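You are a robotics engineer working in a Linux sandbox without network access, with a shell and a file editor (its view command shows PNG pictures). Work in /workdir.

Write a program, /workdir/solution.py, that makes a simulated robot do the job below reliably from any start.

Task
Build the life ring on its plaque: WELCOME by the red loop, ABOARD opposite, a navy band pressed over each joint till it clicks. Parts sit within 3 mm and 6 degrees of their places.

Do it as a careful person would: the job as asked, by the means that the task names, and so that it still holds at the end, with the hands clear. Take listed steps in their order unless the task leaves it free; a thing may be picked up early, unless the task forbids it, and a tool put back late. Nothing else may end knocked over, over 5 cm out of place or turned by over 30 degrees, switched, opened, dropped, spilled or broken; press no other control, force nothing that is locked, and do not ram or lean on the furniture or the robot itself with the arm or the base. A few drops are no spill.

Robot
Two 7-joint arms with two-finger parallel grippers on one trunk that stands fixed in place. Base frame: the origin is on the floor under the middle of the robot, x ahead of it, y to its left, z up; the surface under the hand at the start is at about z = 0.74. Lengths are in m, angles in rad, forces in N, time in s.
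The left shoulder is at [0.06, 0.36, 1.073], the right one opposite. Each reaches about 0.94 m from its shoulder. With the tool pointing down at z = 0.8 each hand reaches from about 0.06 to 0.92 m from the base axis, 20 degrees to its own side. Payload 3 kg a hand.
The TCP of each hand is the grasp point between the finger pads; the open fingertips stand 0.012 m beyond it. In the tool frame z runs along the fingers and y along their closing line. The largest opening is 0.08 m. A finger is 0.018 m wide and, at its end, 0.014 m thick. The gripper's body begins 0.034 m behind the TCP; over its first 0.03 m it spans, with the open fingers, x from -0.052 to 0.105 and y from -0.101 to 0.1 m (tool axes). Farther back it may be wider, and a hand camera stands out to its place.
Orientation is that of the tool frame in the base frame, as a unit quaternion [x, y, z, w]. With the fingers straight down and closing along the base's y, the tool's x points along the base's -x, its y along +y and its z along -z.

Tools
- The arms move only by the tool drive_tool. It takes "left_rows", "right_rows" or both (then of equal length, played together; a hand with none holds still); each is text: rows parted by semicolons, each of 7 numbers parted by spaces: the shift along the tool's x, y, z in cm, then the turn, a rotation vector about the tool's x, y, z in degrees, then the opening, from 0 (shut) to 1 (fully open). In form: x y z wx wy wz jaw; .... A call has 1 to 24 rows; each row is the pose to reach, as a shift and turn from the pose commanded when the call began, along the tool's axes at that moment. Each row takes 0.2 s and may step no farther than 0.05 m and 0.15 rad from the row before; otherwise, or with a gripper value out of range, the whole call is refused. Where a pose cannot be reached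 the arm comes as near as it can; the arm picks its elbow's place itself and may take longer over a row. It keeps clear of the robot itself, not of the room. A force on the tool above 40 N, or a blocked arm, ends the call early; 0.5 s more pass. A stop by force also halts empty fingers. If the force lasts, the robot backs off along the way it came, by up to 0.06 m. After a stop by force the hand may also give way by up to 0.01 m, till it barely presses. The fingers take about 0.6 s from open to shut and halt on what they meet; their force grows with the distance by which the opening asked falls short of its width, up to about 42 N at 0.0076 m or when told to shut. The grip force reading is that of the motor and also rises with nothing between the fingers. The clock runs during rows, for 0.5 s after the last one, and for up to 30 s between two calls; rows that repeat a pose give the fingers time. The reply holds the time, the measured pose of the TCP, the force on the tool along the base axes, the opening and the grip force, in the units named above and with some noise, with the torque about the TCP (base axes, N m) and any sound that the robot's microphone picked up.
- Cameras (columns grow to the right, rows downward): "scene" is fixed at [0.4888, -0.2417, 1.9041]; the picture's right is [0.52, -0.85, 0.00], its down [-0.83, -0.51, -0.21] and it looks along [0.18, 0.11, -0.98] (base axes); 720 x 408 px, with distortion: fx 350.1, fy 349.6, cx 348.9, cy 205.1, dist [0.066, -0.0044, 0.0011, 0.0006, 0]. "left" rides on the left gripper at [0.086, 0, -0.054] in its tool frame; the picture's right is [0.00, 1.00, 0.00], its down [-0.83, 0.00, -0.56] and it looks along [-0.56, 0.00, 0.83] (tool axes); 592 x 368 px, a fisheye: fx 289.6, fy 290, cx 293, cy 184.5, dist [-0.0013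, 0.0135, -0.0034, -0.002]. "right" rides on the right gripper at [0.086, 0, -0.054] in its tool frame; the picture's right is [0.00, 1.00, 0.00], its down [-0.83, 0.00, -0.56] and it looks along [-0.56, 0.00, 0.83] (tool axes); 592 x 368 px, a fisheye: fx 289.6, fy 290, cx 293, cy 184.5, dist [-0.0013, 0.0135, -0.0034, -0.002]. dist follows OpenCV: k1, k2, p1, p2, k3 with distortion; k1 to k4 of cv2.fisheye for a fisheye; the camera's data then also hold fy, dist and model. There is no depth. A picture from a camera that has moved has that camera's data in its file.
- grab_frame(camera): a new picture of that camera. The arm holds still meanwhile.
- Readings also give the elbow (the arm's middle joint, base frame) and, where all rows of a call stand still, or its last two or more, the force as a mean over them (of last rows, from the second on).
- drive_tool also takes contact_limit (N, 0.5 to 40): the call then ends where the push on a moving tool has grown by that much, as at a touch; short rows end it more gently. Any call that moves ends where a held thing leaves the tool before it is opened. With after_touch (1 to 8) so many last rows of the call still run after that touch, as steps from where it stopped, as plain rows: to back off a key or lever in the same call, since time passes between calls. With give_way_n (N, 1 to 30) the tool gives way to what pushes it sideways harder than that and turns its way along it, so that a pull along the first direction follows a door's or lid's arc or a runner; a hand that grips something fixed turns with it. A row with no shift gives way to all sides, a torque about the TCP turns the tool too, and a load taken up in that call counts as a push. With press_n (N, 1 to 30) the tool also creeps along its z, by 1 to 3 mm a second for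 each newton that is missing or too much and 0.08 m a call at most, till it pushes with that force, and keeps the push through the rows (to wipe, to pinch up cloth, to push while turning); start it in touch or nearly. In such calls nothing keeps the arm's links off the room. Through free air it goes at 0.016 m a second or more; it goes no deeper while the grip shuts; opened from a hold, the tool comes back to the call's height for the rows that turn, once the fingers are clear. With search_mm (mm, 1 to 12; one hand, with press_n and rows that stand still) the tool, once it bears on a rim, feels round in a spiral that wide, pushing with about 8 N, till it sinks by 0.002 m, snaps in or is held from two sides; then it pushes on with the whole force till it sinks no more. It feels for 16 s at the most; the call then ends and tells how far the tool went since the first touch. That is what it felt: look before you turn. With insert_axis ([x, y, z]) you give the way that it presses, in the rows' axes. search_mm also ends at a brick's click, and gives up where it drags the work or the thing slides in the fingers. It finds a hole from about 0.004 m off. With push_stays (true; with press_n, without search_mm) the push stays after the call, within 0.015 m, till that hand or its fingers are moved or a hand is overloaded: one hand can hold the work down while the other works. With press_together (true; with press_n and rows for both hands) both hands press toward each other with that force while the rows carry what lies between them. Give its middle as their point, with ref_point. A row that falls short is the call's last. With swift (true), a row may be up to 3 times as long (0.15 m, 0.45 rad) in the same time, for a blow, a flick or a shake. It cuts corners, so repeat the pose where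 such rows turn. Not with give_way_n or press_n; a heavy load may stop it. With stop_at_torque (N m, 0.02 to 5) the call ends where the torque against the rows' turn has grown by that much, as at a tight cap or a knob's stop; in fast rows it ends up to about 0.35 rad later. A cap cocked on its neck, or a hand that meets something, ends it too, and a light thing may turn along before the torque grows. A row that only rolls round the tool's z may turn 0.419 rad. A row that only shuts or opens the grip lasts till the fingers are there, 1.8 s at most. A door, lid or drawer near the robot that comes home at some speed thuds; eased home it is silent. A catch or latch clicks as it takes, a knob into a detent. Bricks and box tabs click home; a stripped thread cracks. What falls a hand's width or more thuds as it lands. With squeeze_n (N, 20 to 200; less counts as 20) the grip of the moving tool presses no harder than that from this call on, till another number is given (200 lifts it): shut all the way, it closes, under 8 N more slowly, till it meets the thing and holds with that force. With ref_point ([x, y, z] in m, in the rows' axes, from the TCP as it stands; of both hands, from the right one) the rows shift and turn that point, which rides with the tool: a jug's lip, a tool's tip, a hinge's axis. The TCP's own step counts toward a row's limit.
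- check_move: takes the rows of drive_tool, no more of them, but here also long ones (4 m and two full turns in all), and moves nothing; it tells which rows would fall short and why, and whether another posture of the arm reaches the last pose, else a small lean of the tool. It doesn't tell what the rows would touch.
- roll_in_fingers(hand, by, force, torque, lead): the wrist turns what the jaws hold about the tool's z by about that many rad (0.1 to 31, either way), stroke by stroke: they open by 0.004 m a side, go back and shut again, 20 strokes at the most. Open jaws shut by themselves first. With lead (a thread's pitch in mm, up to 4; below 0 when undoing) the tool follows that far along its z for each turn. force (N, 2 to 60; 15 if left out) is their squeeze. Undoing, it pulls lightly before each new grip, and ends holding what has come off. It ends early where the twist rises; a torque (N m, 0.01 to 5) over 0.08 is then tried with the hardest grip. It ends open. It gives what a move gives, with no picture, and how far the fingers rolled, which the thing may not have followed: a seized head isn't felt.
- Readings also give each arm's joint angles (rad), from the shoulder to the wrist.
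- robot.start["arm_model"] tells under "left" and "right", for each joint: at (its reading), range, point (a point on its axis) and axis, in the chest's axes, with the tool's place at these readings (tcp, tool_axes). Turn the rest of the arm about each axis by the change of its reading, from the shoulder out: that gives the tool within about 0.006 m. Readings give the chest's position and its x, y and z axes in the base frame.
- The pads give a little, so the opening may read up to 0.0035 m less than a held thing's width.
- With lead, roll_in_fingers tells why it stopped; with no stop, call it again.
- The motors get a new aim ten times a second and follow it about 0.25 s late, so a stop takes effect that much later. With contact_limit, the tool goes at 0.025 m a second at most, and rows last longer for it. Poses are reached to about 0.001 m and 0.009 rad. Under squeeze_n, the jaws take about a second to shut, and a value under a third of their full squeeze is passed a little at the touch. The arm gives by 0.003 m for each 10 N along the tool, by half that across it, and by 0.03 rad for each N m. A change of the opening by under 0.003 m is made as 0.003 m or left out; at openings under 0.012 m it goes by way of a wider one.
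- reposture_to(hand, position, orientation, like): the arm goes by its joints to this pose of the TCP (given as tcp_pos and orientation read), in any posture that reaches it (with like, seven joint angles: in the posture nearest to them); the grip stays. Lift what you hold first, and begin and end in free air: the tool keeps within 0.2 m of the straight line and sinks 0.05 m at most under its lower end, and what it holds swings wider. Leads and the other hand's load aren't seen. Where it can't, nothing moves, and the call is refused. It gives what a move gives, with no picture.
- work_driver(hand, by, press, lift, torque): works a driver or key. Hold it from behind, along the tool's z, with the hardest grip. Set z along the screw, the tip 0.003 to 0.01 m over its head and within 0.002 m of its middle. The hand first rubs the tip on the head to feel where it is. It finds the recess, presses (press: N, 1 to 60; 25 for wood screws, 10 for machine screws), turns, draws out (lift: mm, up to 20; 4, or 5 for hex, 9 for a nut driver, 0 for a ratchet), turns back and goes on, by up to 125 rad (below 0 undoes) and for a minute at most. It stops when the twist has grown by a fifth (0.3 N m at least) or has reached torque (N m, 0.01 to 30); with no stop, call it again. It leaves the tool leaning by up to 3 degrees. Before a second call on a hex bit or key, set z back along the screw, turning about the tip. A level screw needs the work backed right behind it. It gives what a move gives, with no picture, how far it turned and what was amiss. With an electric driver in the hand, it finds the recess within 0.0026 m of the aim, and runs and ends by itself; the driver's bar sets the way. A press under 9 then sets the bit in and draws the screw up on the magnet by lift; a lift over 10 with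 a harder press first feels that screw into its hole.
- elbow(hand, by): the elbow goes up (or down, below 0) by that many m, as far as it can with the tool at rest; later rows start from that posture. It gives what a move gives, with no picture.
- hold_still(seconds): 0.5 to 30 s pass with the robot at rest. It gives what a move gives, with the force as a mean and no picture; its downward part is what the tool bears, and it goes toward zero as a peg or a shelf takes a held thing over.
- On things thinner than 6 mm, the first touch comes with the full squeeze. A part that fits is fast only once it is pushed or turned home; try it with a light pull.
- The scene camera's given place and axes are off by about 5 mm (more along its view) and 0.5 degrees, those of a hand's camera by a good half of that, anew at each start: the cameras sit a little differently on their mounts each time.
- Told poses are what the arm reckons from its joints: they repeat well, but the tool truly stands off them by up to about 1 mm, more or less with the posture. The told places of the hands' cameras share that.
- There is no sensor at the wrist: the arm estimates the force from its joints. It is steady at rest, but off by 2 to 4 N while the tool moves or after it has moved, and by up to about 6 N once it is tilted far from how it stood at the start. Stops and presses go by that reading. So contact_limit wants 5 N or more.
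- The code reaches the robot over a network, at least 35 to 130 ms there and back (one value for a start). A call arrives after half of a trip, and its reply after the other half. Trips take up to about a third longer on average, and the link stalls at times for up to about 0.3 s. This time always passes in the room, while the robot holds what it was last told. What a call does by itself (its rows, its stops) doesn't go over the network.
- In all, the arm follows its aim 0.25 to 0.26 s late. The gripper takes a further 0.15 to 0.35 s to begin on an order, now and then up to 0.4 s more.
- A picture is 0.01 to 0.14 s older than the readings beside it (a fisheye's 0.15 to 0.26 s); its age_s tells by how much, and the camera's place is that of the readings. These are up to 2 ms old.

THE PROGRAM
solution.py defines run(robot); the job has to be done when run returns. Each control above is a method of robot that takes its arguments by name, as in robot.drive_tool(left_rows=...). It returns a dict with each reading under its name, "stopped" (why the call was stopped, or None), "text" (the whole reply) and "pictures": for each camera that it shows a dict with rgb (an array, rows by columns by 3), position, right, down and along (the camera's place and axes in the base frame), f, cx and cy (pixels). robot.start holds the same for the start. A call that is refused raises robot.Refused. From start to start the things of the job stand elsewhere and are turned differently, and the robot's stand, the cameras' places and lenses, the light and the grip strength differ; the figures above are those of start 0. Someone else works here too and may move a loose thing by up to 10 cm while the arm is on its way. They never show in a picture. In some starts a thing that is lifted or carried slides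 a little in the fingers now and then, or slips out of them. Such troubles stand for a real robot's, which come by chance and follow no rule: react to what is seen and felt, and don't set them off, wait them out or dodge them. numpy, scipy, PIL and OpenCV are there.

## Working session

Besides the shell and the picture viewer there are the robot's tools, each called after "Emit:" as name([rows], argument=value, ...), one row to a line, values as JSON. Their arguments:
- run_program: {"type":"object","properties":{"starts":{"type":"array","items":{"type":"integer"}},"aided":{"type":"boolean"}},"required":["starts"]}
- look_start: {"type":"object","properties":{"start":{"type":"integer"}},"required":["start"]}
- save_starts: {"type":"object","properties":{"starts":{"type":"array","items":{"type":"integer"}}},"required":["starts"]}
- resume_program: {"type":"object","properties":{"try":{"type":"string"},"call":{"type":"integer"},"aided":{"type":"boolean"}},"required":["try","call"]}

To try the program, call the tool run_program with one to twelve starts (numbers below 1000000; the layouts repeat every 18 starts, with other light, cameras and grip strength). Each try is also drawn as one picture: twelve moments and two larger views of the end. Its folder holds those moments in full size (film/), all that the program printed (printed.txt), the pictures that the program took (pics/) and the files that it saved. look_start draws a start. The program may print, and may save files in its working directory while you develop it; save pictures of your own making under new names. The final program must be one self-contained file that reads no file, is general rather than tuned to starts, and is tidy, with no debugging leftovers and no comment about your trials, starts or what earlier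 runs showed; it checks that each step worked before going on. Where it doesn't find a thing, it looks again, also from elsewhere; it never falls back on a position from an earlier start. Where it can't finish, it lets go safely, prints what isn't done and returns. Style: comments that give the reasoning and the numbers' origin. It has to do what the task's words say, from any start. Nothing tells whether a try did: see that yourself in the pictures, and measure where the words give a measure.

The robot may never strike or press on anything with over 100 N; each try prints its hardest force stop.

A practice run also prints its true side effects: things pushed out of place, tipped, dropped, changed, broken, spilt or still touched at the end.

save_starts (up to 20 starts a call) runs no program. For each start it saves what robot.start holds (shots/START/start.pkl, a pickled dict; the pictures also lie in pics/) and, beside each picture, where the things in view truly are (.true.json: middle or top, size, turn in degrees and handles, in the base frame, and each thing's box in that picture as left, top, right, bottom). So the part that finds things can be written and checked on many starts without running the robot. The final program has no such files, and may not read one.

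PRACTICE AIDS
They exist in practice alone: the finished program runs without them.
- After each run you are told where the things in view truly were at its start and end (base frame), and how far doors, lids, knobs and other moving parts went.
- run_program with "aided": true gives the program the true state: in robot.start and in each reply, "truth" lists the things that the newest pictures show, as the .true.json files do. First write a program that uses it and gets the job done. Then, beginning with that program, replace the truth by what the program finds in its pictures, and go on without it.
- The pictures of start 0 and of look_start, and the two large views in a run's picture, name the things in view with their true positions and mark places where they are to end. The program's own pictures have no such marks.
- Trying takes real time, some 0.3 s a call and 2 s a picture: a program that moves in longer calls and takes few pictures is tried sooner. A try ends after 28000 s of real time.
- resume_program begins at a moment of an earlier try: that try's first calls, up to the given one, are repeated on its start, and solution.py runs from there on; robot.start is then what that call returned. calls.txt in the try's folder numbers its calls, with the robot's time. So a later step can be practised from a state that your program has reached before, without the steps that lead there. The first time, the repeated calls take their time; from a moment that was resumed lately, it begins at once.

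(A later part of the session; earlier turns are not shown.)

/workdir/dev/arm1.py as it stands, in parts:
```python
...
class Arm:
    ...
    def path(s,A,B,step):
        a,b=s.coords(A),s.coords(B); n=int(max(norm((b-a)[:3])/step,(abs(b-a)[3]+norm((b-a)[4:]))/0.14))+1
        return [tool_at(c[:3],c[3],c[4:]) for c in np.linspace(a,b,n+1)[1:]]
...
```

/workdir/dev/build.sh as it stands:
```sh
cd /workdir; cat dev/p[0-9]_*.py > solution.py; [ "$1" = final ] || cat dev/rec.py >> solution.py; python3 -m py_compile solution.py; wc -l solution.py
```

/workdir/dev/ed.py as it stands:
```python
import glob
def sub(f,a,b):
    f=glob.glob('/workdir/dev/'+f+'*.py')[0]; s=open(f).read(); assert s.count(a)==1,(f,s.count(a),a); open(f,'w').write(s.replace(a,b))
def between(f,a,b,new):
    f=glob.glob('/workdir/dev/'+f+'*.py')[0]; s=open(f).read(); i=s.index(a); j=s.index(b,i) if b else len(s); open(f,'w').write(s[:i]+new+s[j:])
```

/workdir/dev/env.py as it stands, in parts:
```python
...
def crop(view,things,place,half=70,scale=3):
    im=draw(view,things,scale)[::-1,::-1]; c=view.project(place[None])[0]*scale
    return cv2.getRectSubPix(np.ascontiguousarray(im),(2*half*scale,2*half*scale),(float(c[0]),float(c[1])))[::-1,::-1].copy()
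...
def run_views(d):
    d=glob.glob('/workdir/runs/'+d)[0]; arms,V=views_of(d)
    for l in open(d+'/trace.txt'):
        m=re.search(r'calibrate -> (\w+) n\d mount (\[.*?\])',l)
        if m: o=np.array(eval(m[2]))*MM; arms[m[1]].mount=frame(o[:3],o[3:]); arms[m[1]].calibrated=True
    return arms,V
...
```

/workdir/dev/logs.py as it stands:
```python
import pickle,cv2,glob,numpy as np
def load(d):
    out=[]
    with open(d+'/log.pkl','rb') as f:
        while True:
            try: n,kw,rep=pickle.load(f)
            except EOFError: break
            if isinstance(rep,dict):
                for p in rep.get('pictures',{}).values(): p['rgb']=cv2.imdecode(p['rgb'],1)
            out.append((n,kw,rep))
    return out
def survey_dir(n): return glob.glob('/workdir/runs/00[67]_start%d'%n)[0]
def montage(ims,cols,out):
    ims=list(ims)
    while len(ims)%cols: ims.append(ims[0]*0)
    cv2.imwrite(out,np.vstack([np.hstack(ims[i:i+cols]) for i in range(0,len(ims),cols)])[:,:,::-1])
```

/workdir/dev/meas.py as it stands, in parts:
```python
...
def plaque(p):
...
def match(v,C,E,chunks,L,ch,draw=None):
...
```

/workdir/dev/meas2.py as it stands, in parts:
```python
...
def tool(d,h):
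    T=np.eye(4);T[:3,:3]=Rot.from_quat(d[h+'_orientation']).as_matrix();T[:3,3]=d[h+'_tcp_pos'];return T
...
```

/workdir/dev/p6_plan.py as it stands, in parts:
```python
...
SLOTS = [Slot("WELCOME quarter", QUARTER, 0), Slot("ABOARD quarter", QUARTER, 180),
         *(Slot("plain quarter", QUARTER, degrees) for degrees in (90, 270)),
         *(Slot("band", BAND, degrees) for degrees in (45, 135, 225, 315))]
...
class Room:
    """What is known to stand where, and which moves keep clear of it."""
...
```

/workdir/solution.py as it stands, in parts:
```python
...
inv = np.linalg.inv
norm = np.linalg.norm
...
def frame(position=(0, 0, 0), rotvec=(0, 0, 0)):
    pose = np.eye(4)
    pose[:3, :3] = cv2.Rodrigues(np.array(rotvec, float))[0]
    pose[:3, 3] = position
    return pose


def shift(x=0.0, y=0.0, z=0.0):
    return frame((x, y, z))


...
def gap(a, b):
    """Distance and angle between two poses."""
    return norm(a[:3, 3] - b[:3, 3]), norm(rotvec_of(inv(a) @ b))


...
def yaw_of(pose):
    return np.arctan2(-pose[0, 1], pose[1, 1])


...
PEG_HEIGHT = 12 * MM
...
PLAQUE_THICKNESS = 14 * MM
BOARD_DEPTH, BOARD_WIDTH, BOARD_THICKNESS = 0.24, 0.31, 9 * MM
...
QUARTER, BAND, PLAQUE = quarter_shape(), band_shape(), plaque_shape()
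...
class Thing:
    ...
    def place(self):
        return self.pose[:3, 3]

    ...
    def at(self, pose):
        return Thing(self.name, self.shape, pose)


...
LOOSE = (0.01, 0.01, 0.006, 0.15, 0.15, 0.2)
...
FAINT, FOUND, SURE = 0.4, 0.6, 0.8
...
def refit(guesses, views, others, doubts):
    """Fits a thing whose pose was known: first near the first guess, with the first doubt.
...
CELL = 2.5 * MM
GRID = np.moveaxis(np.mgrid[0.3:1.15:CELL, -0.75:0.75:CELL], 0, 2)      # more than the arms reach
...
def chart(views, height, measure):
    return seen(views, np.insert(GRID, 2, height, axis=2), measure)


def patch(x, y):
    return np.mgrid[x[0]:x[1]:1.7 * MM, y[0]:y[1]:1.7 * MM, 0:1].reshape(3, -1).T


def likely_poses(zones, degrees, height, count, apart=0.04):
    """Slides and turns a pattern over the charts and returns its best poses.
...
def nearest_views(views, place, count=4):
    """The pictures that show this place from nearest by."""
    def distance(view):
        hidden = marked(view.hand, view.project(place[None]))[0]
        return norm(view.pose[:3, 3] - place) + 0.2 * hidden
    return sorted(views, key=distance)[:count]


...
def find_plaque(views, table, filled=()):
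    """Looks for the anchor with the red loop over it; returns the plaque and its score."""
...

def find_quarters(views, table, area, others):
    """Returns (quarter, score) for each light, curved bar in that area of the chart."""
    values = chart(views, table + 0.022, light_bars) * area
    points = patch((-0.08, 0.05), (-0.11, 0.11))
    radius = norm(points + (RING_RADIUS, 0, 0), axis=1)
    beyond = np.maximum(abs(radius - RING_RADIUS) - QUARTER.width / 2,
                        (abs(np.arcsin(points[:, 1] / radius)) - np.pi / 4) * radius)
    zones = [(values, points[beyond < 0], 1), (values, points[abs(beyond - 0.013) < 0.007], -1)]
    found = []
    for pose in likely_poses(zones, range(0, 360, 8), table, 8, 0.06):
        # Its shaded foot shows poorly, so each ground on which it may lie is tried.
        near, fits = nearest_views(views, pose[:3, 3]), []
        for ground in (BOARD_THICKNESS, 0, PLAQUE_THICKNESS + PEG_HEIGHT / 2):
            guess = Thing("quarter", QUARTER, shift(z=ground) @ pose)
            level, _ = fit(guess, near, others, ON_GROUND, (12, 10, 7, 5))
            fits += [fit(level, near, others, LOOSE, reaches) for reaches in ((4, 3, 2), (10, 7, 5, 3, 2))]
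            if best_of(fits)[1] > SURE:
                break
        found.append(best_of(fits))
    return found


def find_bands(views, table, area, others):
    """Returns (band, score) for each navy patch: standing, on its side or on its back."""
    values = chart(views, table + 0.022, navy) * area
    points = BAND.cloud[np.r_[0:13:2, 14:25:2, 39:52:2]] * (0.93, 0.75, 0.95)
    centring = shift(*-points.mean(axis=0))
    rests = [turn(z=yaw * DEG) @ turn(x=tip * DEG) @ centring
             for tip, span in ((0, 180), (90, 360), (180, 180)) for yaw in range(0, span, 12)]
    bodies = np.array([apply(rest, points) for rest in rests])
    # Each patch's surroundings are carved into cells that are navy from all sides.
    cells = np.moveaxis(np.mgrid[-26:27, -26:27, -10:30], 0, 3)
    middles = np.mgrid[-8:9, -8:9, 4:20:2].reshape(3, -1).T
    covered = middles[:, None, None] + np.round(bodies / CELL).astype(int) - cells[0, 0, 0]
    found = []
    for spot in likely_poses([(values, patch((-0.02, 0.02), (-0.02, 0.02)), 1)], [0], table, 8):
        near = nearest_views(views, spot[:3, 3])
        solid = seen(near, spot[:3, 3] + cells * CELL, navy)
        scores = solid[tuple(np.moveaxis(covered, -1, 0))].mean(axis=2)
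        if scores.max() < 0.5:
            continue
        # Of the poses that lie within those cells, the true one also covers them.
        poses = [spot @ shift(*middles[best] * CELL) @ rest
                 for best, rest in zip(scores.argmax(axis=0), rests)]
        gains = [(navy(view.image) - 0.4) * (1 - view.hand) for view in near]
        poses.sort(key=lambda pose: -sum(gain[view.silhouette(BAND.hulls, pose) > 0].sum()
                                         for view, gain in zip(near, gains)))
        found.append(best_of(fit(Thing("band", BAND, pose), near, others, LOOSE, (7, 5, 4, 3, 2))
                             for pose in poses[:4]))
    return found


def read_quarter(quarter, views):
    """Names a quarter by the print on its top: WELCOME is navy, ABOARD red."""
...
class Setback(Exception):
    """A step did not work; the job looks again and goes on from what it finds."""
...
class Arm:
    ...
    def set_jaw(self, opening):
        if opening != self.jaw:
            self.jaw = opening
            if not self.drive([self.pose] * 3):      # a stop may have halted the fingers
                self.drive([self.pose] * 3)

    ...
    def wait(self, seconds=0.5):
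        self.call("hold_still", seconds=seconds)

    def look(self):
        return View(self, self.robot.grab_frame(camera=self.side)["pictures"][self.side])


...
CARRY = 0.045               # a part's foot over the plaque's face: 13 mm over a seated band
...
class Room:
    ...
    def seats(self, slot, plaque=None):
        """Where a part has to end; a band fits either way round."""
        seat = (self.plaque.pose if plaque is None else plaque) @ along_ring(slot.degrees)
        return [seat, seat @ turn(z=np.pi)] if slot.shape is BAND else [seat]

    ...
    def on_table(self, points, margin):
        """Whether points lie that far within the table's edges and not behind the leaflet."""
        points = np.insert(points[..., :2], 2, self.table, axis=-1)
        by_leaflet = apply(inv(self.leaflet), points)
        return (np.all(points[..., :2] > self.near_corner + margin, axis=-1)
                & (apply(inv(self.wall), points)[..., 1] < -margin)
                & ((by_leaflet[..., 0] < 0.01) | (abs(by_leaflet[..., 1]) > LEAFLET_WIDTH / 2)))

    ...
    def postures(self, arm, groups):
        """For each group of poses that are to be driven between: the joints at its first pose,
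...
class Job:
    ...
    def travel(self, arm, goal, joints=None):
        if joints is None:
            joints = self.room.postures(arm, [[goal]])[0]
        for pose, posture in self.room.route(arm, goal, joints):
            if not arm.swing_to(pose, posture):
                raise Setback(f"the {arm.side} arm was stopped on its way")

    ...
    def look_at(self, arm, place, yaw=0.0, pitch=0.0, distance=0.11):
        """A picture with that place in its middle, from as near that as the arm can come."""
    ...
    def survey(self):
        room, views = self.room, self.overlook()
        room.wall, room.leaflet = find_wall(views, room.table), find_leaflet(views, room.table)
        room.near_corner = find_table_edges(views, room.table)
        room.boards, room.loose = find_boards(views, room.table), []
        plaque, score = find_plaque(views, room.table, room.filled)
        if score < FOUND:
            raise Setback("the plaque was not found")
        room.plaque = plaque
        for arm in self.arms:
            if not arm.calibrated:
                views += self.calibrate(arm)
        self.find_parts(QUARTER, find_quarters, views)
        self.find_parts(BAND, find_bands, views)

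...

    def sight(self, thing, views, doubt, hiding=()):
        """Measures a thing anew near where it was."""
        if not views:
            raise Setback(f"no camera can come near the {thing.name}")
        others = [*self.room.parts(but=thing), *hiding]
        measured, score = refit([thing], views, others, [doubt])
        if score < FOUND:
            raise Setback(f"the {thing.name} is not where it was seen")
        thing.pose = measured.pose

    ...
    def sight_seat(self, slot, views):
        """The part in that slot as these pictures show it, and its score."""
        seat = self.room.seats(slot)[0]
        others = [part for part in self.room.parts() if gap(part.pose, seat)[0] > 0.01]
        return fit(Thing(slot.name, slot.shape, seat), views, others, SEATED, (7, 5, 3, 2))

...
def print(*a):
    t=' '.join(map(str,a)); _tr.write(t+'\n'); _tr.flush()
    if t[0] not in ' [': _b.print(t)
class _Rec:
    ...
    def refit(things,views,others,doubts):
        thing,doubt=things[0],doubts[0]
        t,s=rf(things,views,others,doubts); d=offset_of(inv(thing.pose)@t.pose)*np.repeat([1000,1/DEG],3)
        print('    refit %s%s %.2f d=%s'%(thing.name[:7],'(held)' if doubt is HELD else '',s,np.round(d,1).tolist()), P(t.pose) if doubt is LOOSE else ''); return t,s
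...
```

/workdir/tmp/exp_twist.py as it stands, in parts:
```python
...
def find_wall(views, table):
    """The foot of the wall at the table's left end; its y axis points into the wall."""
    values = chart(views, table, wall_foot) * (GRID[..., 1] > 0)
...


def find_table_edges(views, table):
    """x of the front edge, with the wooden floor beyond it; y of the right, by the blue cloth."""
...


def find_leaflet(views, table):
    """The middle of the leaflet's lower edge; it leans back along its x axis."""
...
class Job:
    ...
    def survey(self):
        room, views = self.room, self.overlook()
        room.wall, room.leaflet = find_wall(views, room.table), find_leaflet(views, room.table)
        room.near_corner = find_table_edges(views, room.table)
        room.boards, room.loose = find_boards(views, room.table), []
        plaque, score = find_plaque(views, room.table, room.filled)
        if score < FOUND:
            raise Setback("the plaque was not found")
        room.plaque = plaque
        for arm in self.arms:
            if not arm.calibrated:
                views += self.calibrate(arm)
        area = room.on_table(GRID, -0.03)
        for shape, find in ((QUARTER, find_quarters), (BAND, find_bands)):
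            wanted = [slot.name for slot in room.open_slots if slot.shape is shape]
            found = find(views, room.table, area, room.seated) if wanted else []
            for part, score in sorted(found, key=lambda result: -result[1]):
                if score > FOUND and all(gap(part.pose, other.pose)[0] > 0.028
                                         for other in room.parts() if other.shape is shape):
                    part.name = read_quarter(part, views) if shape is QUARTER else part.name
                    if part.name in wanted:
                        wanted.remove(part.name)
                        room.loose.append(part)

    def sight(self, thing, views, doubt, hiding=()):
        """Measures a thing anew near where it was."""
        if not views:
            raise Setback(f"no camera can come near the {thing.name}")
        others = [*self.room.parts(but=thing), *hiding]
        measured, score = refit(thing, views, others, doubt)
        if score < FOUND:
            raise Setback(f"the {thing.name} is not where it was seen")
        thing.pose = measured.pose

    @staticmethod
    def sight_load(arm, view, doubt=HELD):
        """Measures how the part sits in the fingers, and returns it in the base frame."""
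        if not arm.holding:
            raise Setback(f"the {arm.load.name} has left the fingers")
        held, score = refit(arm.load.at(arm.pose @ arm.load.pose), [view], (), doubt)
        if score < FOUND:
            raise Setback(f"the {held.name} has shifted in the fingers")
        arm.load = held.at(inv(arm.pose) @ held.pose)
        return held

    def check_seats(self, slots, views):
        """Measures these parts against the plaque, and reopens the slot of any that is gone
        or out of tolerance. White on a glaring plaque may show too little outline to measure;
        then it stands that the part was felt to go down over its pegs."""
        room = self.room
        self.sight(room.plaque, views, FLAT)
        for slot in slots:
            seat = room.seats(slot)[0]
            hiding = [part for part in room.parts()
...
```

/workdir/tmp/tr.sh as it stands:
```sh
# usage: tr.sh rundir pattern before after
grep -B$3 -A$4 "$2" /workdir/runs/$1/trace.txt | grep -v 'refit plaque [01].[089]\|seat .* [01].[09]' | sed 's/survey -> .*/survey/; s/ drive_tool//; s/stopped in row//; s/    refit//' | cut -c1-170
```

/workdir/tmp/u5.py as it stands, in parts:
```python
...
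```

```bash
cd /workdir && cat > tmp/e.py <<'E'
import sys; sys.path.insert(0,'dev')
from ed import *
sub('p4','''def find_quarters(views, table, area, others):
    """Returns (quarter, score) for each light, curved bar in that area of the chart."""
    values = chart(views, table + 0.022, light_bars) * area''','''def find_quarters(views, ground, area, others):
    """Returns (quarter, score) for each light, curved bar in that area of the chart."""
    values = chart(views, ground + 0.022, light_bars) * area''')
sub('p4','''range(0, 360, 8), table, 8, 0.06):
        # Its shaded foot shows poorly, so each ground on which it may lie is tried.''','''range(0, 360, 8), ground, 8, 0.06):
        # Its shaded foot shows poorly, so the fit starts both with and without a board under it.''')
sub('p4','''        for ground in (BOARD_THICKNESS, 0, PLAQUE_THICKNESS + PEG_HEIGHT / 2):
            guess = Thing("quarter", QUARTER, shift(z=ground) @ pose)''','''        for height in (BOARD_THICKNESS, 0):
            guess = Thing("quarter", QUARTER, shift(z=height) @ pose)''')
sub('p4','def find_bands(views, table, area, others):','def find_bands(views, ground, area, others):')
sub('p4','''    values = chart(views, table + 0.022, navy) * area
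''','''    values, around = chart(views, ground + 0.022, navy), patch((-0.05, 0.05), (-0.05, 0.05))
    zones = [(values * area, around[norm(around, axis=1) < 0.022], 1),
             (values, around[norm(around, axis=1) > 0.04], -1.5)]      # not a cloth's edge
''')
sub('p4','likely_poses([(values, patch((-0.02, 0.02), (-0.02, 0.02)), 1)], [0], table, 8)','likely_poses(zones, [0], ground, 9, 0.03)')
between('p7','        self.find_parts(QUARTER, find_quarters, views)','    def sight(','''        for shape, find in ((QUARTER, find_quarters), (BAND, find_bands)):
            wanted = [slot.name for slot in room.open_slots if slot.shape is shape]
            parts = self.find_parts(shape, find, views)
            while wanted and (part := next(parts, None)):
                if part.name in wanted:
                    wanted.remove(part.name)
                    room.loose.append(part)

    def find_parts(self, shape, find, views):
        """Yields loose parts of one shape, the clearest first. Those that have fallen into a
        slot or onto something come later, and what is doubtful gets a closer look last."""
        room, doubtful = self.room, []

        def searches():
            area = room.on_table(GRID, -0.03)
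            yield find(views, room.table, area, room.parts())
            near = nearest_views(views, room.plaque.place)
            yield [self.sight_seat(slot, near) for slot in room.open_slots if slot.shape is shape]
            for height in (0.02, 0.04):
                yield find(views, room.table + height, area, room.parts())

        def is_new(part):
            return all(gap(part.pose, other.pose)[0] > 0.022
                       for other in room.parts() if other.shape is shape)

        def ranked(fits):
            return (result for result in sorted(fits, key=lambda result: -result[1])
                    if result[1] > FAINT and is_new(result[0]))

        def named(part, pictures):
            return Thing(read_quarter(part, pictures), shape, part.pose) if shape is QUARTER else part

        for fits in searches():
            doubtful += [result for result in fits if result[1] <= SURE]
            yield from (named(part, views) for part, score in ranked(fits) if score > SURE)
        for part, _ in itertools.islice(ranked(doubtful), 5):
            arm = min(self.arms, key=lambda arm: norm(arm.model.shoulder - part.place))
            close = self.look_at(arm, part.place) + self.look_at(arm, part.place, -1.4) or views
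            level = part.at(frame(part.place, (0, 0, yaw_of(part.pose))))
            part, score = refit([part, level], close, room.parts(), [LOOSE])
            if score > FOUND and is_new(part):
                yield named(part, close)

''')
E
python3 tmp/e.py && python3 tmp/u5.py | cut -c1-330 | grep -v '^   \[0' && cat > dev/drop.py <<'E'


# ---- dev only: let parts fall on purpose to practise the recovery ----
def _drops():
    fp=Job.fit_part; done=collections.Counter()
    def fit_part(self,arm,slot,number):
        key=len(self.room.filled); rng=np.random.default_rng(int(abs(self.room.plaque.place[0]*1e7))+key)
        if done[key]<1:
            done[key]+=1
            goal=self.room.seats(slot)[number]@shift(z=CARRY)@inv(arm.load.pose); d=gap(arm.pose,goal)[0]
            back=rng.uniform(0,0.2) if rng.random()<0.8 else rng.uniform(0,0.01)
            T=between(goal,arm.pose,1001)[int(min(back/d,1)*1000)]; q=self.room.postures(arm,[[T]])[0]
            if np.isfinite(q[0]):
                self.travel(arm,T,q); arm.set_jaw(0.06); arm.wait(); arm.look()
                print('[drop]',slot.name,round(back,3),[(t['name'][:7],t['centre'],t['yaw'],t['tilt']) for t in arm.robot.truth or [] if norm((np.array(t['centre'])-T[:3,3])[:2])<0.06 and ('band' in t['name'])==(slot.shape is BAND) and 'plaque' not in t['name']])
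                raise Setback('DROP '+slot.name)
        return fp(self,arm,slot,number)
    Job.fit_part=fit_part
_drops()
E
sh dev/build.sh && cat dev/drop.py >> solution.py
```

```text
8 ['[740.2, -212.6, 748.1] [0.3, -0.1, 44.3]', '[462.0, 155.3, 754.2] [-0.4, 0.9, 136.3]', '[751.9, 268.2, 743.7] [-11.0, -0.6, 20.0]', '[599.8, -142.5, 744.3] [-9.4, 0.4, 142.3]'] 8.4s
   [([752.0, 268.0, 744.0], 0.94), ([600.0, -142.0, 744.0], 0.93), ([740.0, -213.0, 748.0], 1.0), ([462.0, 155.0, 754.0], 0.99), ([836.0, -515.0, 766.0], 0.43), ([325.0, -489.0, 771.0], 0.45), ([650.0, -504.0, 770.0], 0.46), ([773.0, -503.0, 774.0], 0.46), ([500.0, -530.0, 750.0], 0.39)]
8 ['[739.9, -212.8, 748.5] [0.5, 0.0, 44.3]', '[751.8, 267.9, 743.8] [-10.8, -0.5, 19.9]', '[461.5, 155.7, 754.3] [-4.5, 1.0, 135.4]', '[599.7, -142.8, 744.7] [-9.8, 0.3, 142.0]'] 8.1s
   [([752.0, 268.0, 744.0], 0.95), ([600.0, -143.0, 745.0], 0.93), ([740.0, -213.0, 749.0], 0.97), ([461.0, 156.0, 754.0], 0.94), ([860.0, -513.0, 740.0], 0.4), ([315.0, -495.0, 788.0], 0.34), ([760.0, -504.0, 769.0], 0.44), ([638.0, -501.0, 769.0], 0.45), ([752.0, 268.0, 744.0], 0.95)]
7 ['[740.3, -212.7, 748.3] [-0.3, -0.1, 44.7]', '[751.9, 267.9, 743.9] [-11.1, -1.8, 20.3]', '[461.6, 155.6, 754.4] [-1.5, 0.4, 135.7]', '[600.3, -142.7, 744.4] [-10.2, 0.4, 141.7]'] 7.5s
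   [([752.0, 268.0, 744.0], 0.95), ([659.0, -530.0, 752.0], 0.35), ([505.0, -527.0, 753.0], 0.36), ([600.0, -143.0, 744.0], 0.91), ([740.0, -213.0, 748.0], 0.98), ([876.0, -507.0, 769.0], 0.39), ([766.0, -509.0, 769.0], 0.37), ([462.0, 156.0, 754.0], 0.93), ([668.0, -529.0, 751.0], 0.31)]
8 ['[464.1, 154.1, 754.2] [0.4, 0.8, 138.1]', '[460.4, -102.2, 740.0] [0.1, 0.1, 155.0]', '[751.8, 268.0, 744.6] [-10.0, -0.7, 20.1]'] 8.0s
   [([752.0, 268.0, 745.0], 0.94), ([460.0, -102.0, 740.0], 0.96), ([323.0, -486.0, 773.0], 0.32), ([464.0, 154.0, 754.0], 0.96), ([846.0, -510.0, 734.0], 0.3), ([673.0, -522.0, 722.0], 0.43), ([773.0, -508.0, 768.0], 0.4), ([462.0, 31.0, 754.0], 0.91), ([520.0, -530.0, 753.0], 0.37)]
1705 solution.py
```

Emit:
run_program(starts=[8,7,11,2], aided=true)

```text
start 8: the program ran to its end; ended at 1056 s after 676 calls; force stops 0; side effects: none; picture: runs/015_start8/film.png
truly, at the start (base frame, m): round plaque middle [0.598, 0.056, 0.753], turned -88.0 degrees; welcome ring quarter middle [0.674, 0.53, 0.763], turned 100.0 degrees; aboard ring quarter middle [0.528, 0.512, 0.763], turned 94.0 degrees; plain ring quarter middle [0.655, -0.418, 0.763], turned 96.0 degrees; plain ring quarter middle [0.535, -0.409, 0.763], turned -69.0 degrees; navy band middle [0.7, 0.376, 0.765], turned -62.0 degrees; navy band middle [0.543, 0.273, 0.765], turned -47.0 degrees; navy band middle [0.737, -0.148, 0.761], turned -48.0 degrees; navy band middle [0.517, -0.172, 0.765], turned -138.0 degrees; life ring parts board middle [0.607, 0.421, 0.744], turned -76.0 degrees; life ring parts board middle [0.613, -0.283, 0.744], turned -88.0 degrees; leaflet middle [0.901, 0.127, 0.873], turned -92.0 degrees
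truly, at the end (base frame, m): round plaque middle [0.598, 0.056, 0.753], turned -88.0 degrees; welcome ring quarter middle [0.658, 0.058, 0.768], turned -87.0 degrees; aboard ring quarter middle [0.501, 0.053, 0.768], turned 91.0 degrees; plain ring quarter middle [0.578, 0.134, 0.768], turned 2.0 degrees; plain ring quarter middle [0.582, -0.024, 0.768], turned -178.0 degrees; navy band middle [0.722, 0.121, 0.753], turned 165.0 degrees; navy band middle [0.517, 0.115, 0.77], turned 91.0 degrees; navy band middle [0.644, -0.004, 0.77], turned -88.0 degrees; navy band middle [0.52, -0.009, 0.77], turned -179.0 degrees; life ring parts board middle [0.613, -0.283, 0.744], turned -88.0 degrees; life ring parts board middle [0.607, 0.421, 0.744], turned -76.0 degrees; shredded paper tuft middle [0.328, -0.716, 0.983], turned -60.0 degrees; left small pail handle middle [0.347, -0.758, 0.929], turned to -0.0 degrees (shut 0.0, open 266.0)
truly, parts that move: left small pail handle turns from 0 (shut) to 266 (open) degrees: -0 at the start, -0 to -0 on the way, -0 at the end
Looking again: DROP WELCOME quarter.
Looking again: the ABOARD quarter is not where it was seen.
Looking again: DROP ABOARD quarter.
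Looking again: DROP plain quarter.
Looking again: DROP band.
Looking again: DROP band.
Looking again: DROP band.
Looking again: the band lies where no hand can take it.
Looking again: the band lies where no hand can take it.
Looking again: the band lies where no hand can take it.
Looking again: the band lies where no hand can take it.
Looking again: the band lies where no hand can take it.
Looking again: the band lies where no hand can take it.
Looking again: the band lies where no hand can take it.
Not done: band at 45 degrees (the band lies where no hand can take it).

start 7: the program ran to its end; ended at 1232 s after 803 calls; force stops 0; side effects: none; picture: runs/015_start7/film.png
truly, at the start (base frame, m): round plaque middle [0.699, 0.006, 0.753], turned -97.0 degrees; welcome ring quarter middle [0.792, 0.416, 0.763], turned -87.0 degrees; aboard ring quarter middle [0.655, 0.456, 0.763], turned 35.0 degrees; plain ring quarter middle [0.854, -0.447, 0.763], turned 81.0 degrees; plain ring quarter middle [0.673, -0.406, 0.763], turned 93.0 degrees; navy band middle [0.794, 0.261, 0.765], turned -132.0 degrees; navy band middle [0.642, 0.247, 0.765], turned -60.0 degrees; navy band middle [0.849, -0.304, 0.765], turned 108.0 degrees; navy band middle [0.715, -0.232, 0.765], turned -142.0 degrees; life ring parts board middle [0.729, 0.353, 0.744], turned -87.0 degrees; life ring parts board middle [0.754, -0.332, 0.744], turned -97.0 degrees
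truly, at the end (base frame, m): round plaque middle [0.695, 0.004, 0.753], turned -98.0 degrees; welcome ring quarter middle [0.754, -0.004, 0.768], turned -98.0 degrees; aboard ring quarter middle [0.6, 0.018, 0.768], turned 82.0 degrees; plain ring quarter middle [0.687, 0.084, 0.768], turned -7.0 degrees; plain ring quarter middle [0.666, -0.071, 0.768], turned 172.0 degrees; navy band middle [0.607, -0.045, 0.77], turned 171.0 degrees; navy band middle [0.625, 0.077, 0.77], turned -97.0 degrees; navy band middle [0.746, 0.06, 0.77], turned 173.0 degrees; navy band middle [0.73, -0.063, 0.77], turned 81.0 degrees; life ring parts board middle [0.729, 0.353, 0.744], turned -87.0 degrees; life ring parts board middle [0.754, -0.332, 0.744], turned -97.0 degrees
truly, parts that move: left small pail handle turns from 0 (shut) to 266 (open) degrees: -0 at the start, -0 to -0 on the way, -0 at the end
Looking again: DROP WELCOME quarter.
Looking again: DROP ABOARD quarter.
Looking again: DROP plain quarter.
Looking again: DROP plain quarter.
Looking again: DROP band.
Looking again: DROP band.
Looking again: DROP band.
Looking again: the band lies where no hand can take it.
Looking again: reposture_to was refused: it found no way there; nothing moved.
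Looking again: the band is not where it was seen.
Looking again: the band is not where it was seen.
Looking again: DROP band.
The life ring is built: all four bands clicked and all parts were seen in place.

start 11: the program ran to its end; ended at 1454 s after 869 calls; force stops 0; side effects: none; picture: runs/015_start11/film.png
truly, at the start (base frame, m): round plaque middle [0.608, 0.043, 0.753], turned 98.0 degrees; welcome ring quarter middle [0.826, 0.5, 0.762], turned -161.0 degrees; aboard ring quarter middle [0.611, 0.339, 0.763], turned -3.0 degrees; plain ring quarter middle [0.818, -0.339, 0.763], turned -86.0 degrees; plain ring quarter middle [0.676, -0.35, 0.763], turned 16.0 degrees; navy band middle [0.787, 0.332, 0.765], turned -50.0 degrees; navy band middle [0.664, 0.25, 0.765], turned 63.0 degrees; navy band middle [0.766, -0.187, 0.765], turned -3.0 degrees; navy band middle [0.626, -0.218, 0.761], turned 9.0 degrees; life ring parts board middle [0.749, -0.283, 0.744], turned -86.0 degrees; life ring parts board middle [0.696, 0.385, 0.744], turned -91.0 degrees; leaflet middle [0.973, 0.141, 0.873], turned -98.0 degrees
truly, at the end (base frame, m): round plaque middle [0.591, 0.025, 0.753], turned 99.0 degrees; welcome ring quarter middle [0.531, 0.017, 0.768], turned 99.0 degrees; aboard ring quarter middle [0.686, 0.039, 0.768], turned -81.0 degrees; plain ring quarter middle [0.576, 0.193, 0.754], turned 11.0 degrees; plain ring quarter middle [0.62, -0.05, 0.768], turned -171.0 degrees; navy band middle [0.787, 0.332, 0.765], turned -50.0 degrees; navy band middle [0.664, 0.25, 0.765], turned 63.0 degrees; navy band middle [0.766, -0.187, 0.765], turned -3.0 degrees; navy band middle [0.606, -0.217, 0.761], turned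 19.0 degrees; life ring parts board middle [0.696, 0.385, 0.744], turned -91.0 degrees; life ring parts board middle [0.749, -0.283, 0.744], turned -86.0 degrees; left small pail handle middle [0.447, -0.758, 0.929], turned to -0.0 degrees (shut 0.0, open 266.0)
truly, parts that move: left small pail handle turns from 0 (shut) to 266 (open) degrees: -0 at the start, -0 to -0 on the way, -0 at the end
Looking again: DROP WELCOME quarter.
Looking again: no loose WELCOME quarter was found.
Looking again: no loose WELCOME quarter was found.
Looking again: DROP ABOARD quarter.
Looking again: no loose ABOARD quarter was found.
Looking again: no loose ABOARD quarter was found.
Looking again: no loose ABOARD quarter was found.
Looking again: DROP plain quarter.
Looking again: DROP plain quarter.
Looking again: no loose plain quarter was found.
Looking again: no loose plain quarter was found.
Looking again: no loose plain quarter was found.
Looking again: no loose plain quarter was found.
Looking again: no loose plain quarter was found.
Looking again: no loose plain quarter was found.
Not done: plain quarter at 270 degrees, band at 45 degrees, band at 135 degrees, band at 225 degrees, band at 315 degrees (no loose plain quarter was found).

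start 2: the program ran to its end; ended at 1253 s after 734 calls; force stops 0; side effects: none; picture: runs/015_start2/film.png
truly, at the start (base frame, m): round plaque middle [0.617, 0.066, 0.753], turned -87.0 degrees; welcome ring quarter middle [0.662, 0.473, 0.763], turned -118.0 degrees; aboard ring quarter middle [0.51, 0.479, 0.761], turned -120.0 degrees; plain ring quarter middle [0.692, -0.347, 0.763], turned -57.0 degrees; plain ring quarter middle [0.562, -0.349, 0.763], turned 89.0 degrees; navy band middle [0.755, 0.27, 0.761], turned -26.0 degrees; navy band middle [0.609, 0.254, 0.761], turned 61.0 degrees; navy band middle [0.74, -0.213, 0.765], turned 179.0 degrees; navy band middle [0.598, -0.141, 0.761], turned -84.0 degrees; life ring parts board middle [0.639, 0.399, 0.744], turned -93.0 degrees; life ring parts board middle [0.646, -0.303, 0.744], turned -94.0 degrees
truly, at the end (base frame, m): round plaque middle [0.598, 0.067, 0.753], turned -87.0 degrees; welcome ring quarter middle [0.659, 0.07, 0.768], turned -87.0 degrees; aboard ring quarter middle [0.502, 0.061, 0.768], turned 94.0 degrees; plain ring quarter middle [0.585, -0.012, 0.768], turned -177.0 degrees; plain ring quarter middle [0.597, -0.095, 0.754], turned -169.0 degrees; navy band middle [0.755, 0.27, 0.761], turned -26.0 degrees; navy band middle [0.609, 0.254, 0.761], turned 61.0 degrees; navy band middle [0.74, -0.213, 0.765], turned 179.0 degrees; navy band middle [0.598, -0.141, 0.761], turned -84.0 degrees; life ring parts board middle [0.646, -0.303, 0.744], turned -94.0 degrees; life ring parts board middle [0.639, 0.399, 0.744], turned -93.0 degrees
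Looking again: DROP WELCOME quarter.
Looking again: DROP ABOARD quarter.
Looking again: DROP plain quarter.
Looking again: something slipped from the right hand.
Looking again: no loose plain quarter was found.
Looking again: no loose plain quarter was found.
Looking again: no loose plain quarter was found.
Looking again: no loose plain quarter was found.
Looking again: no loose plain quarter was found.
Looking again: no loose plain quarter was found.
Looking again: no loose plain quarter was found.
Not done: plain quarter at 90 degrees, band at 45 degrees, band at 135 degrees, band at 225 degrees, band at 315 degrees (no loose plain quarter was found).
```

```bash
cd /workdir
grep -h 'drop\]' runs/015_start*/trace.txt | cut -c8-150; cat > tmp/u6.py <<'E'
exec(open('/workdir/dev/env.py').read())
def surveys(d):
    """(first call, last call, n filled guess) of each survey"""
    out=[]; 
    for l in open(glob.glob('/workdir/runs/'+d)[0]+'/trace.txt'):
        m=re.match(r'\[(\d+) \d+s\] survey',l)
        if m: out.append([int(m[1]),''])
        elif l.startswith('Looking') and out and not out[-1][1]: out[-1][1]=l[15:-1]
    return out
if __name__=='__main__':
  ims=[]
  for d in ('015_start11','015_start2'):
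    arms,V=run_views(d); seenmsg=set(); S=surveys(d)
    for (n,msg),(p,_) in zip(S[1:],S):
        if 'no loose' in msg and msg not in seenmsg:
            seenmsg.add(msg); W=[v for v in V if p<v.n<=n and v.tool[2,3]>0.99]
            P=find_plaque(W,0.74)[0]; near=nearest_views(W,P.place,2); print(d,msg,p,n,len(W))
            ims+=[crop(v,[],P.place,half=150,scale=1) for v in near]
            c=chart(W,0.762,light_bars); i,j=((P.place[:2]-GRID[0,0])/CELL)
            ims.append(cv2.cvtColor(cv2.resize(cv2.getRectSubPix((c*255).astype(np.uint8),(200,200),(float(j),float(i)))[::-1,::-1],(300,300)),cv2.COLOR_GRAY2BGR))
  montage(ims,3,'tmp/a.png')
E
python3 tmp/u6.py
```

```text
WELCOME quarter 0.045 [('welcome', [0.561, 0.052, 0.775], 109.0, 10)]
ABOARD quarter 0.073 [('aboard ', [0.673, 0.112, 0.774], -68.0, 13)]
plain quarter 0.174 [('plain r', [0.667, -0.23, 0.763], 91.0, 0)]
plain quarter 0.006 []
WELCOME quarter 0.082 [('welcome', [0.67, 0.155, 0.769], -90.0, 19)]
ABOARD quarter 0.068 [('aboard ', [0.505, 0.133, 0.768], 117.0, 0)]
plain quarter 0.1 [('plain r', [0.594, -0.078, 0.761], -169.0, 154)]
WELCOME quarter 0.086 [('welcome', [0.733, 0.084, 0.767], -84.0, 21)]
ABOARD quarter 0.041 [('aboard ', [0.568, 0.062, 0.776], 85.0, 15)]
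plain quarter 0.164 [('plain r', [0.641, -0.233, 0.763], 134.0, 8)]
plain quarter 0.115 [('welcome', [0.702, 0.001, 0.768], -96.0, 0), ('plain r', [0.666, -0.012, 0.787], 9.0, 15)]
band 0.016 [('navy ba', [0.579, 0.084, 0.77], -102.0, 0)]
band 0.057 []
band 0.065 [('navy ba', [0.726, -0.109, 0.753], -154.0, 90)]
band 0.165 [('navy ba', [0.61, -0.076, 0.77], 39.0, 0)]
WELCOME quarter 0.172 [('welcome', [0.66, 0.235, 0.754], -168.0, 0)]
ABOARD quarter 0.007 [('aboard ', [0.514, 0.063, 0.776], 95.0, 17)]
plain quarter 0.154 [('plain r', [0.601, -0.019, 0.796], 27.0, 0), ('plain r', [0.583, -0.024, 0.768], -178.0, 0)]
band 0.197 [('navy ba', [0.543, 0.273, 0.765], -47.0, 0)]
band 0.001 [('navy ba', [0.521, -0.009, 0.771], 1.0, 0)]
band 0.016 []
015_start11 no loose WELCOME quarter was found. 52 131 8
015_start11 no loose ABOARD quarter was found. 210 304 8
015_start11 no loose plain quarter was found. 502 596 8
015_start2 no loose plain quarter was found. 266 336 8
```

View /workdir/tmp/a.png

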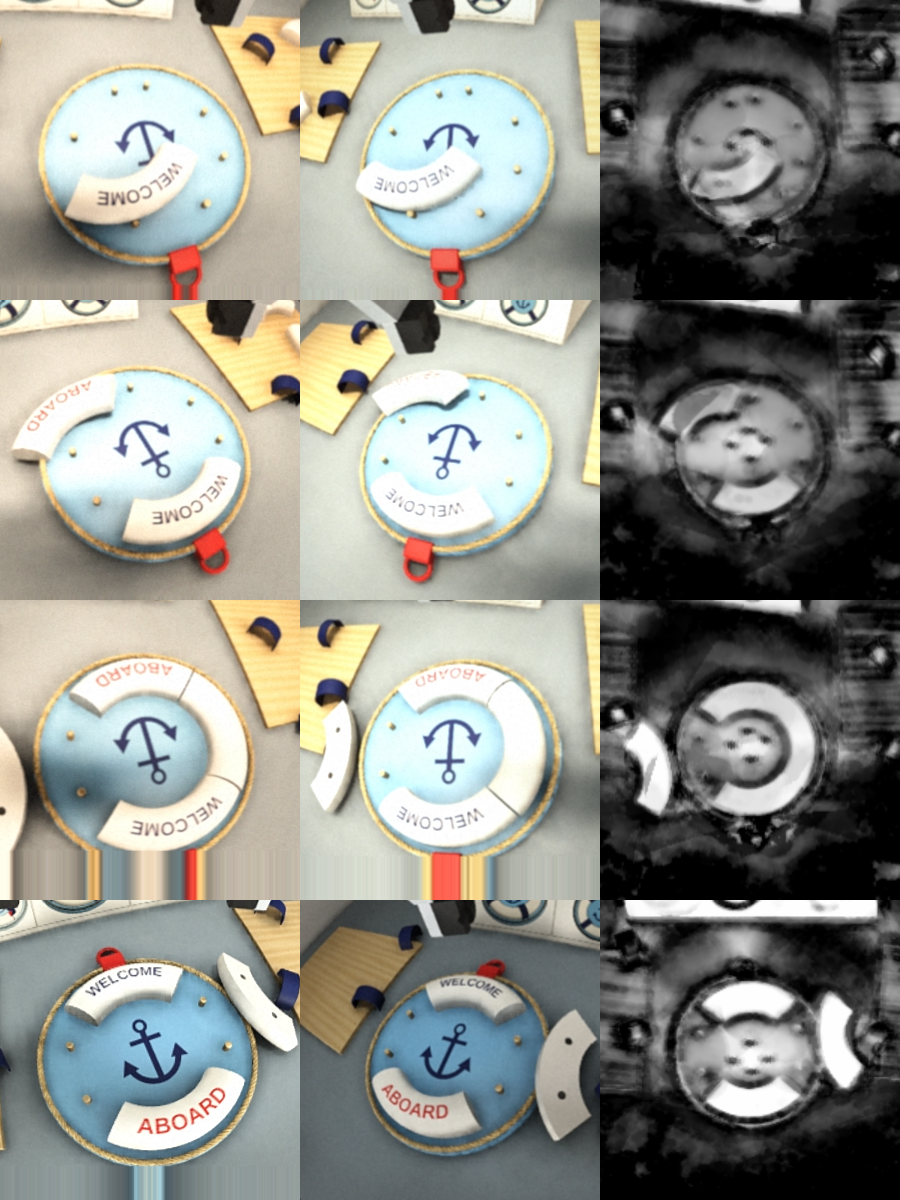

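```bash
cd /workdir
cat > tmp/u7.py <<'E'
__name__='x'; exec(open('/workdir/tmp/u6.py').read())
arms,V=run_views('015_start11')
for p,n,nf,c in ((52,131,0,(0.561,0.052)),(210,304,1,(0.673,0.112))):
    W=[v for v in V if p<v.n<=n and v.tool[2,3]>0.99]
    room=Room(list(arms.values())); room.filled=SLOTS[:nf]; room.plaque,sc=find_plaque(W,0.74,room.filled); print('plaque',sc)
    room.wall,room.leaflet,room.near_corner=find_wall(W,.74),find_leaflet(W,.74),find_table_edges(W,.74)
    for h in (0.74,0.76,0.78):
        F=find_quarters(W,h,room.on_table(GRID,-0.03),room.seated)
        print(h,[round(float(s),2) for t,s in F],[(i,PP(t.pose),round(float(s),2),read_quarter(t,W)) for i,(t,s) in enumerate(F) if norm(t.place[:2]-c)<0.05])
E
python3 tmp/u7.py; sh tmp/tr.sh 015_start11 'no loose [WA]' 6 0 | cut -c1-120 | head -24
```

```text
plaque 0.8162404855564688
0.74 [0.98, 0.96, 0.99, 0.52, 0.32, 0.38, 0.5, 0.52] []
0.76 [0.98, 0.46, 0.96, 0.99, 0.44, 0.51, 0.51, 0.12] []
0.78 [0.5, 0.98, 0.09, 0.5, 0.25, 0.27, 0.28, 0.36] []
plaque 0.9086638024741263
0.74 [0.97, 0.99, 0.26, 0.33, 0.54, 0.29, 0.32, 0.42] []
0.76 [0.97, 0.48, 0.99, 0.3, 0.36, 0.36, 0.49, 0.96] []
0.78 [0.38, 0.81, 0.46, 0.33, 0.46, 0.99, 0.44, 0.16] []
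 quarter 0.52 d=[-11.3, -2.7, -0.1, -0.3, 0.6, 6.1] [1131.0, -258.2, 738.2] [26.0, 1.3, 177.9]
 quarter 0.37 d=[1.6, -6.9, 3.4, -1.2, -12.7, -3.6] [853.0, 28.2, 760.3] [36.5, 0.4, 169.8]
 quarter 0.37 d=[16.6, 0.2, 6.8, 1.4, -7.6, -0.9] [896.5, 286.1, 751.8] [39.8, -2.1, 177.4]
 quarter 0.36 d=[4.5, -0.9, 5.3, 2.3, -24.9, -0.4] [886.6, 234.9, 764.9] [25.5, 0.7, 175.2]
 quarter 0.38 d=[14.5, -4.1, 6.0, -2.3, -19.6, 4.8] [852.9, 28.4, 760.1] [39.5, 1.1, 169.0]
[131 221s] survey
Looking again: no loose WELCOME quarter was found.
--
 quarter 0.38 d=[-1.2, 2.4, -0.8, -0.8, -5.2, 2.7] [914.4, 288.1, 743.4] [11.5, -7.9, 179.3]
 quarter 0.35 d=[-3.5, 0.9, -2.9, 6.1, 28.1, 0.0] [900.3, 293.7, 751.3] [-12.5, 2.8, 164.3]
 quarter 0.33 d=[-1.6, 2.2, -1.1, 2.7, -2.0, 0.1] [896.3, 293.6, 755.8] [17.0, -0.2, 163.8]
 quarter 0.27 d=[2.9, 12.5, 0.2, 11.4, 1.7, 4.4] [1018.6, 364.7, 773.4] [-2.5, 10.5, 88.5]
 quarter 0.32 d=[21.0, -3.8, -7.3, -27.7, 11.5, -6.1] [821.0, -340.1, 760.0] [-12.8, -27.6, -3.0]
[186 317s] survey
Looking again: no loose WELCOME quarter was found.
--
 quarter 0.38 d=[-1.7, 0.6, -1.5, 6.6, 5.0, -4.2] [909.2, 294.3, 747.3] [4.8, 3.0, 166.0]
 quarter 0.31 d=[13.3, -9.7, 30.3, -14.0, -41.2, 19.8] [852.5, 243.1, 818.4] [33.5, -24.3, -162.2]
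 quarter 0.39 d=[-2.1, 0.5, -1.1, 5.7, 7.4, -3.7] [907.0, 294.5, 749.3] [4.1, 2.5, 164.9]
 quarter 0.41 d=[-7.5, 3.1, -2.3, 0.4, -29.2, 11.5] [893.0, 287.6, 765.3] [35.3, -1.6, 169.9]
 quarter 0.39 d=[-10.4, 3.1, -8.5, 9.4, -27.5, -14.7] [893.8, 231.7, 752.9] [39.5, 15.7, 172.4]
[304 501s] survey
Looking again: no loose ABOARD quarter was found.
--
```

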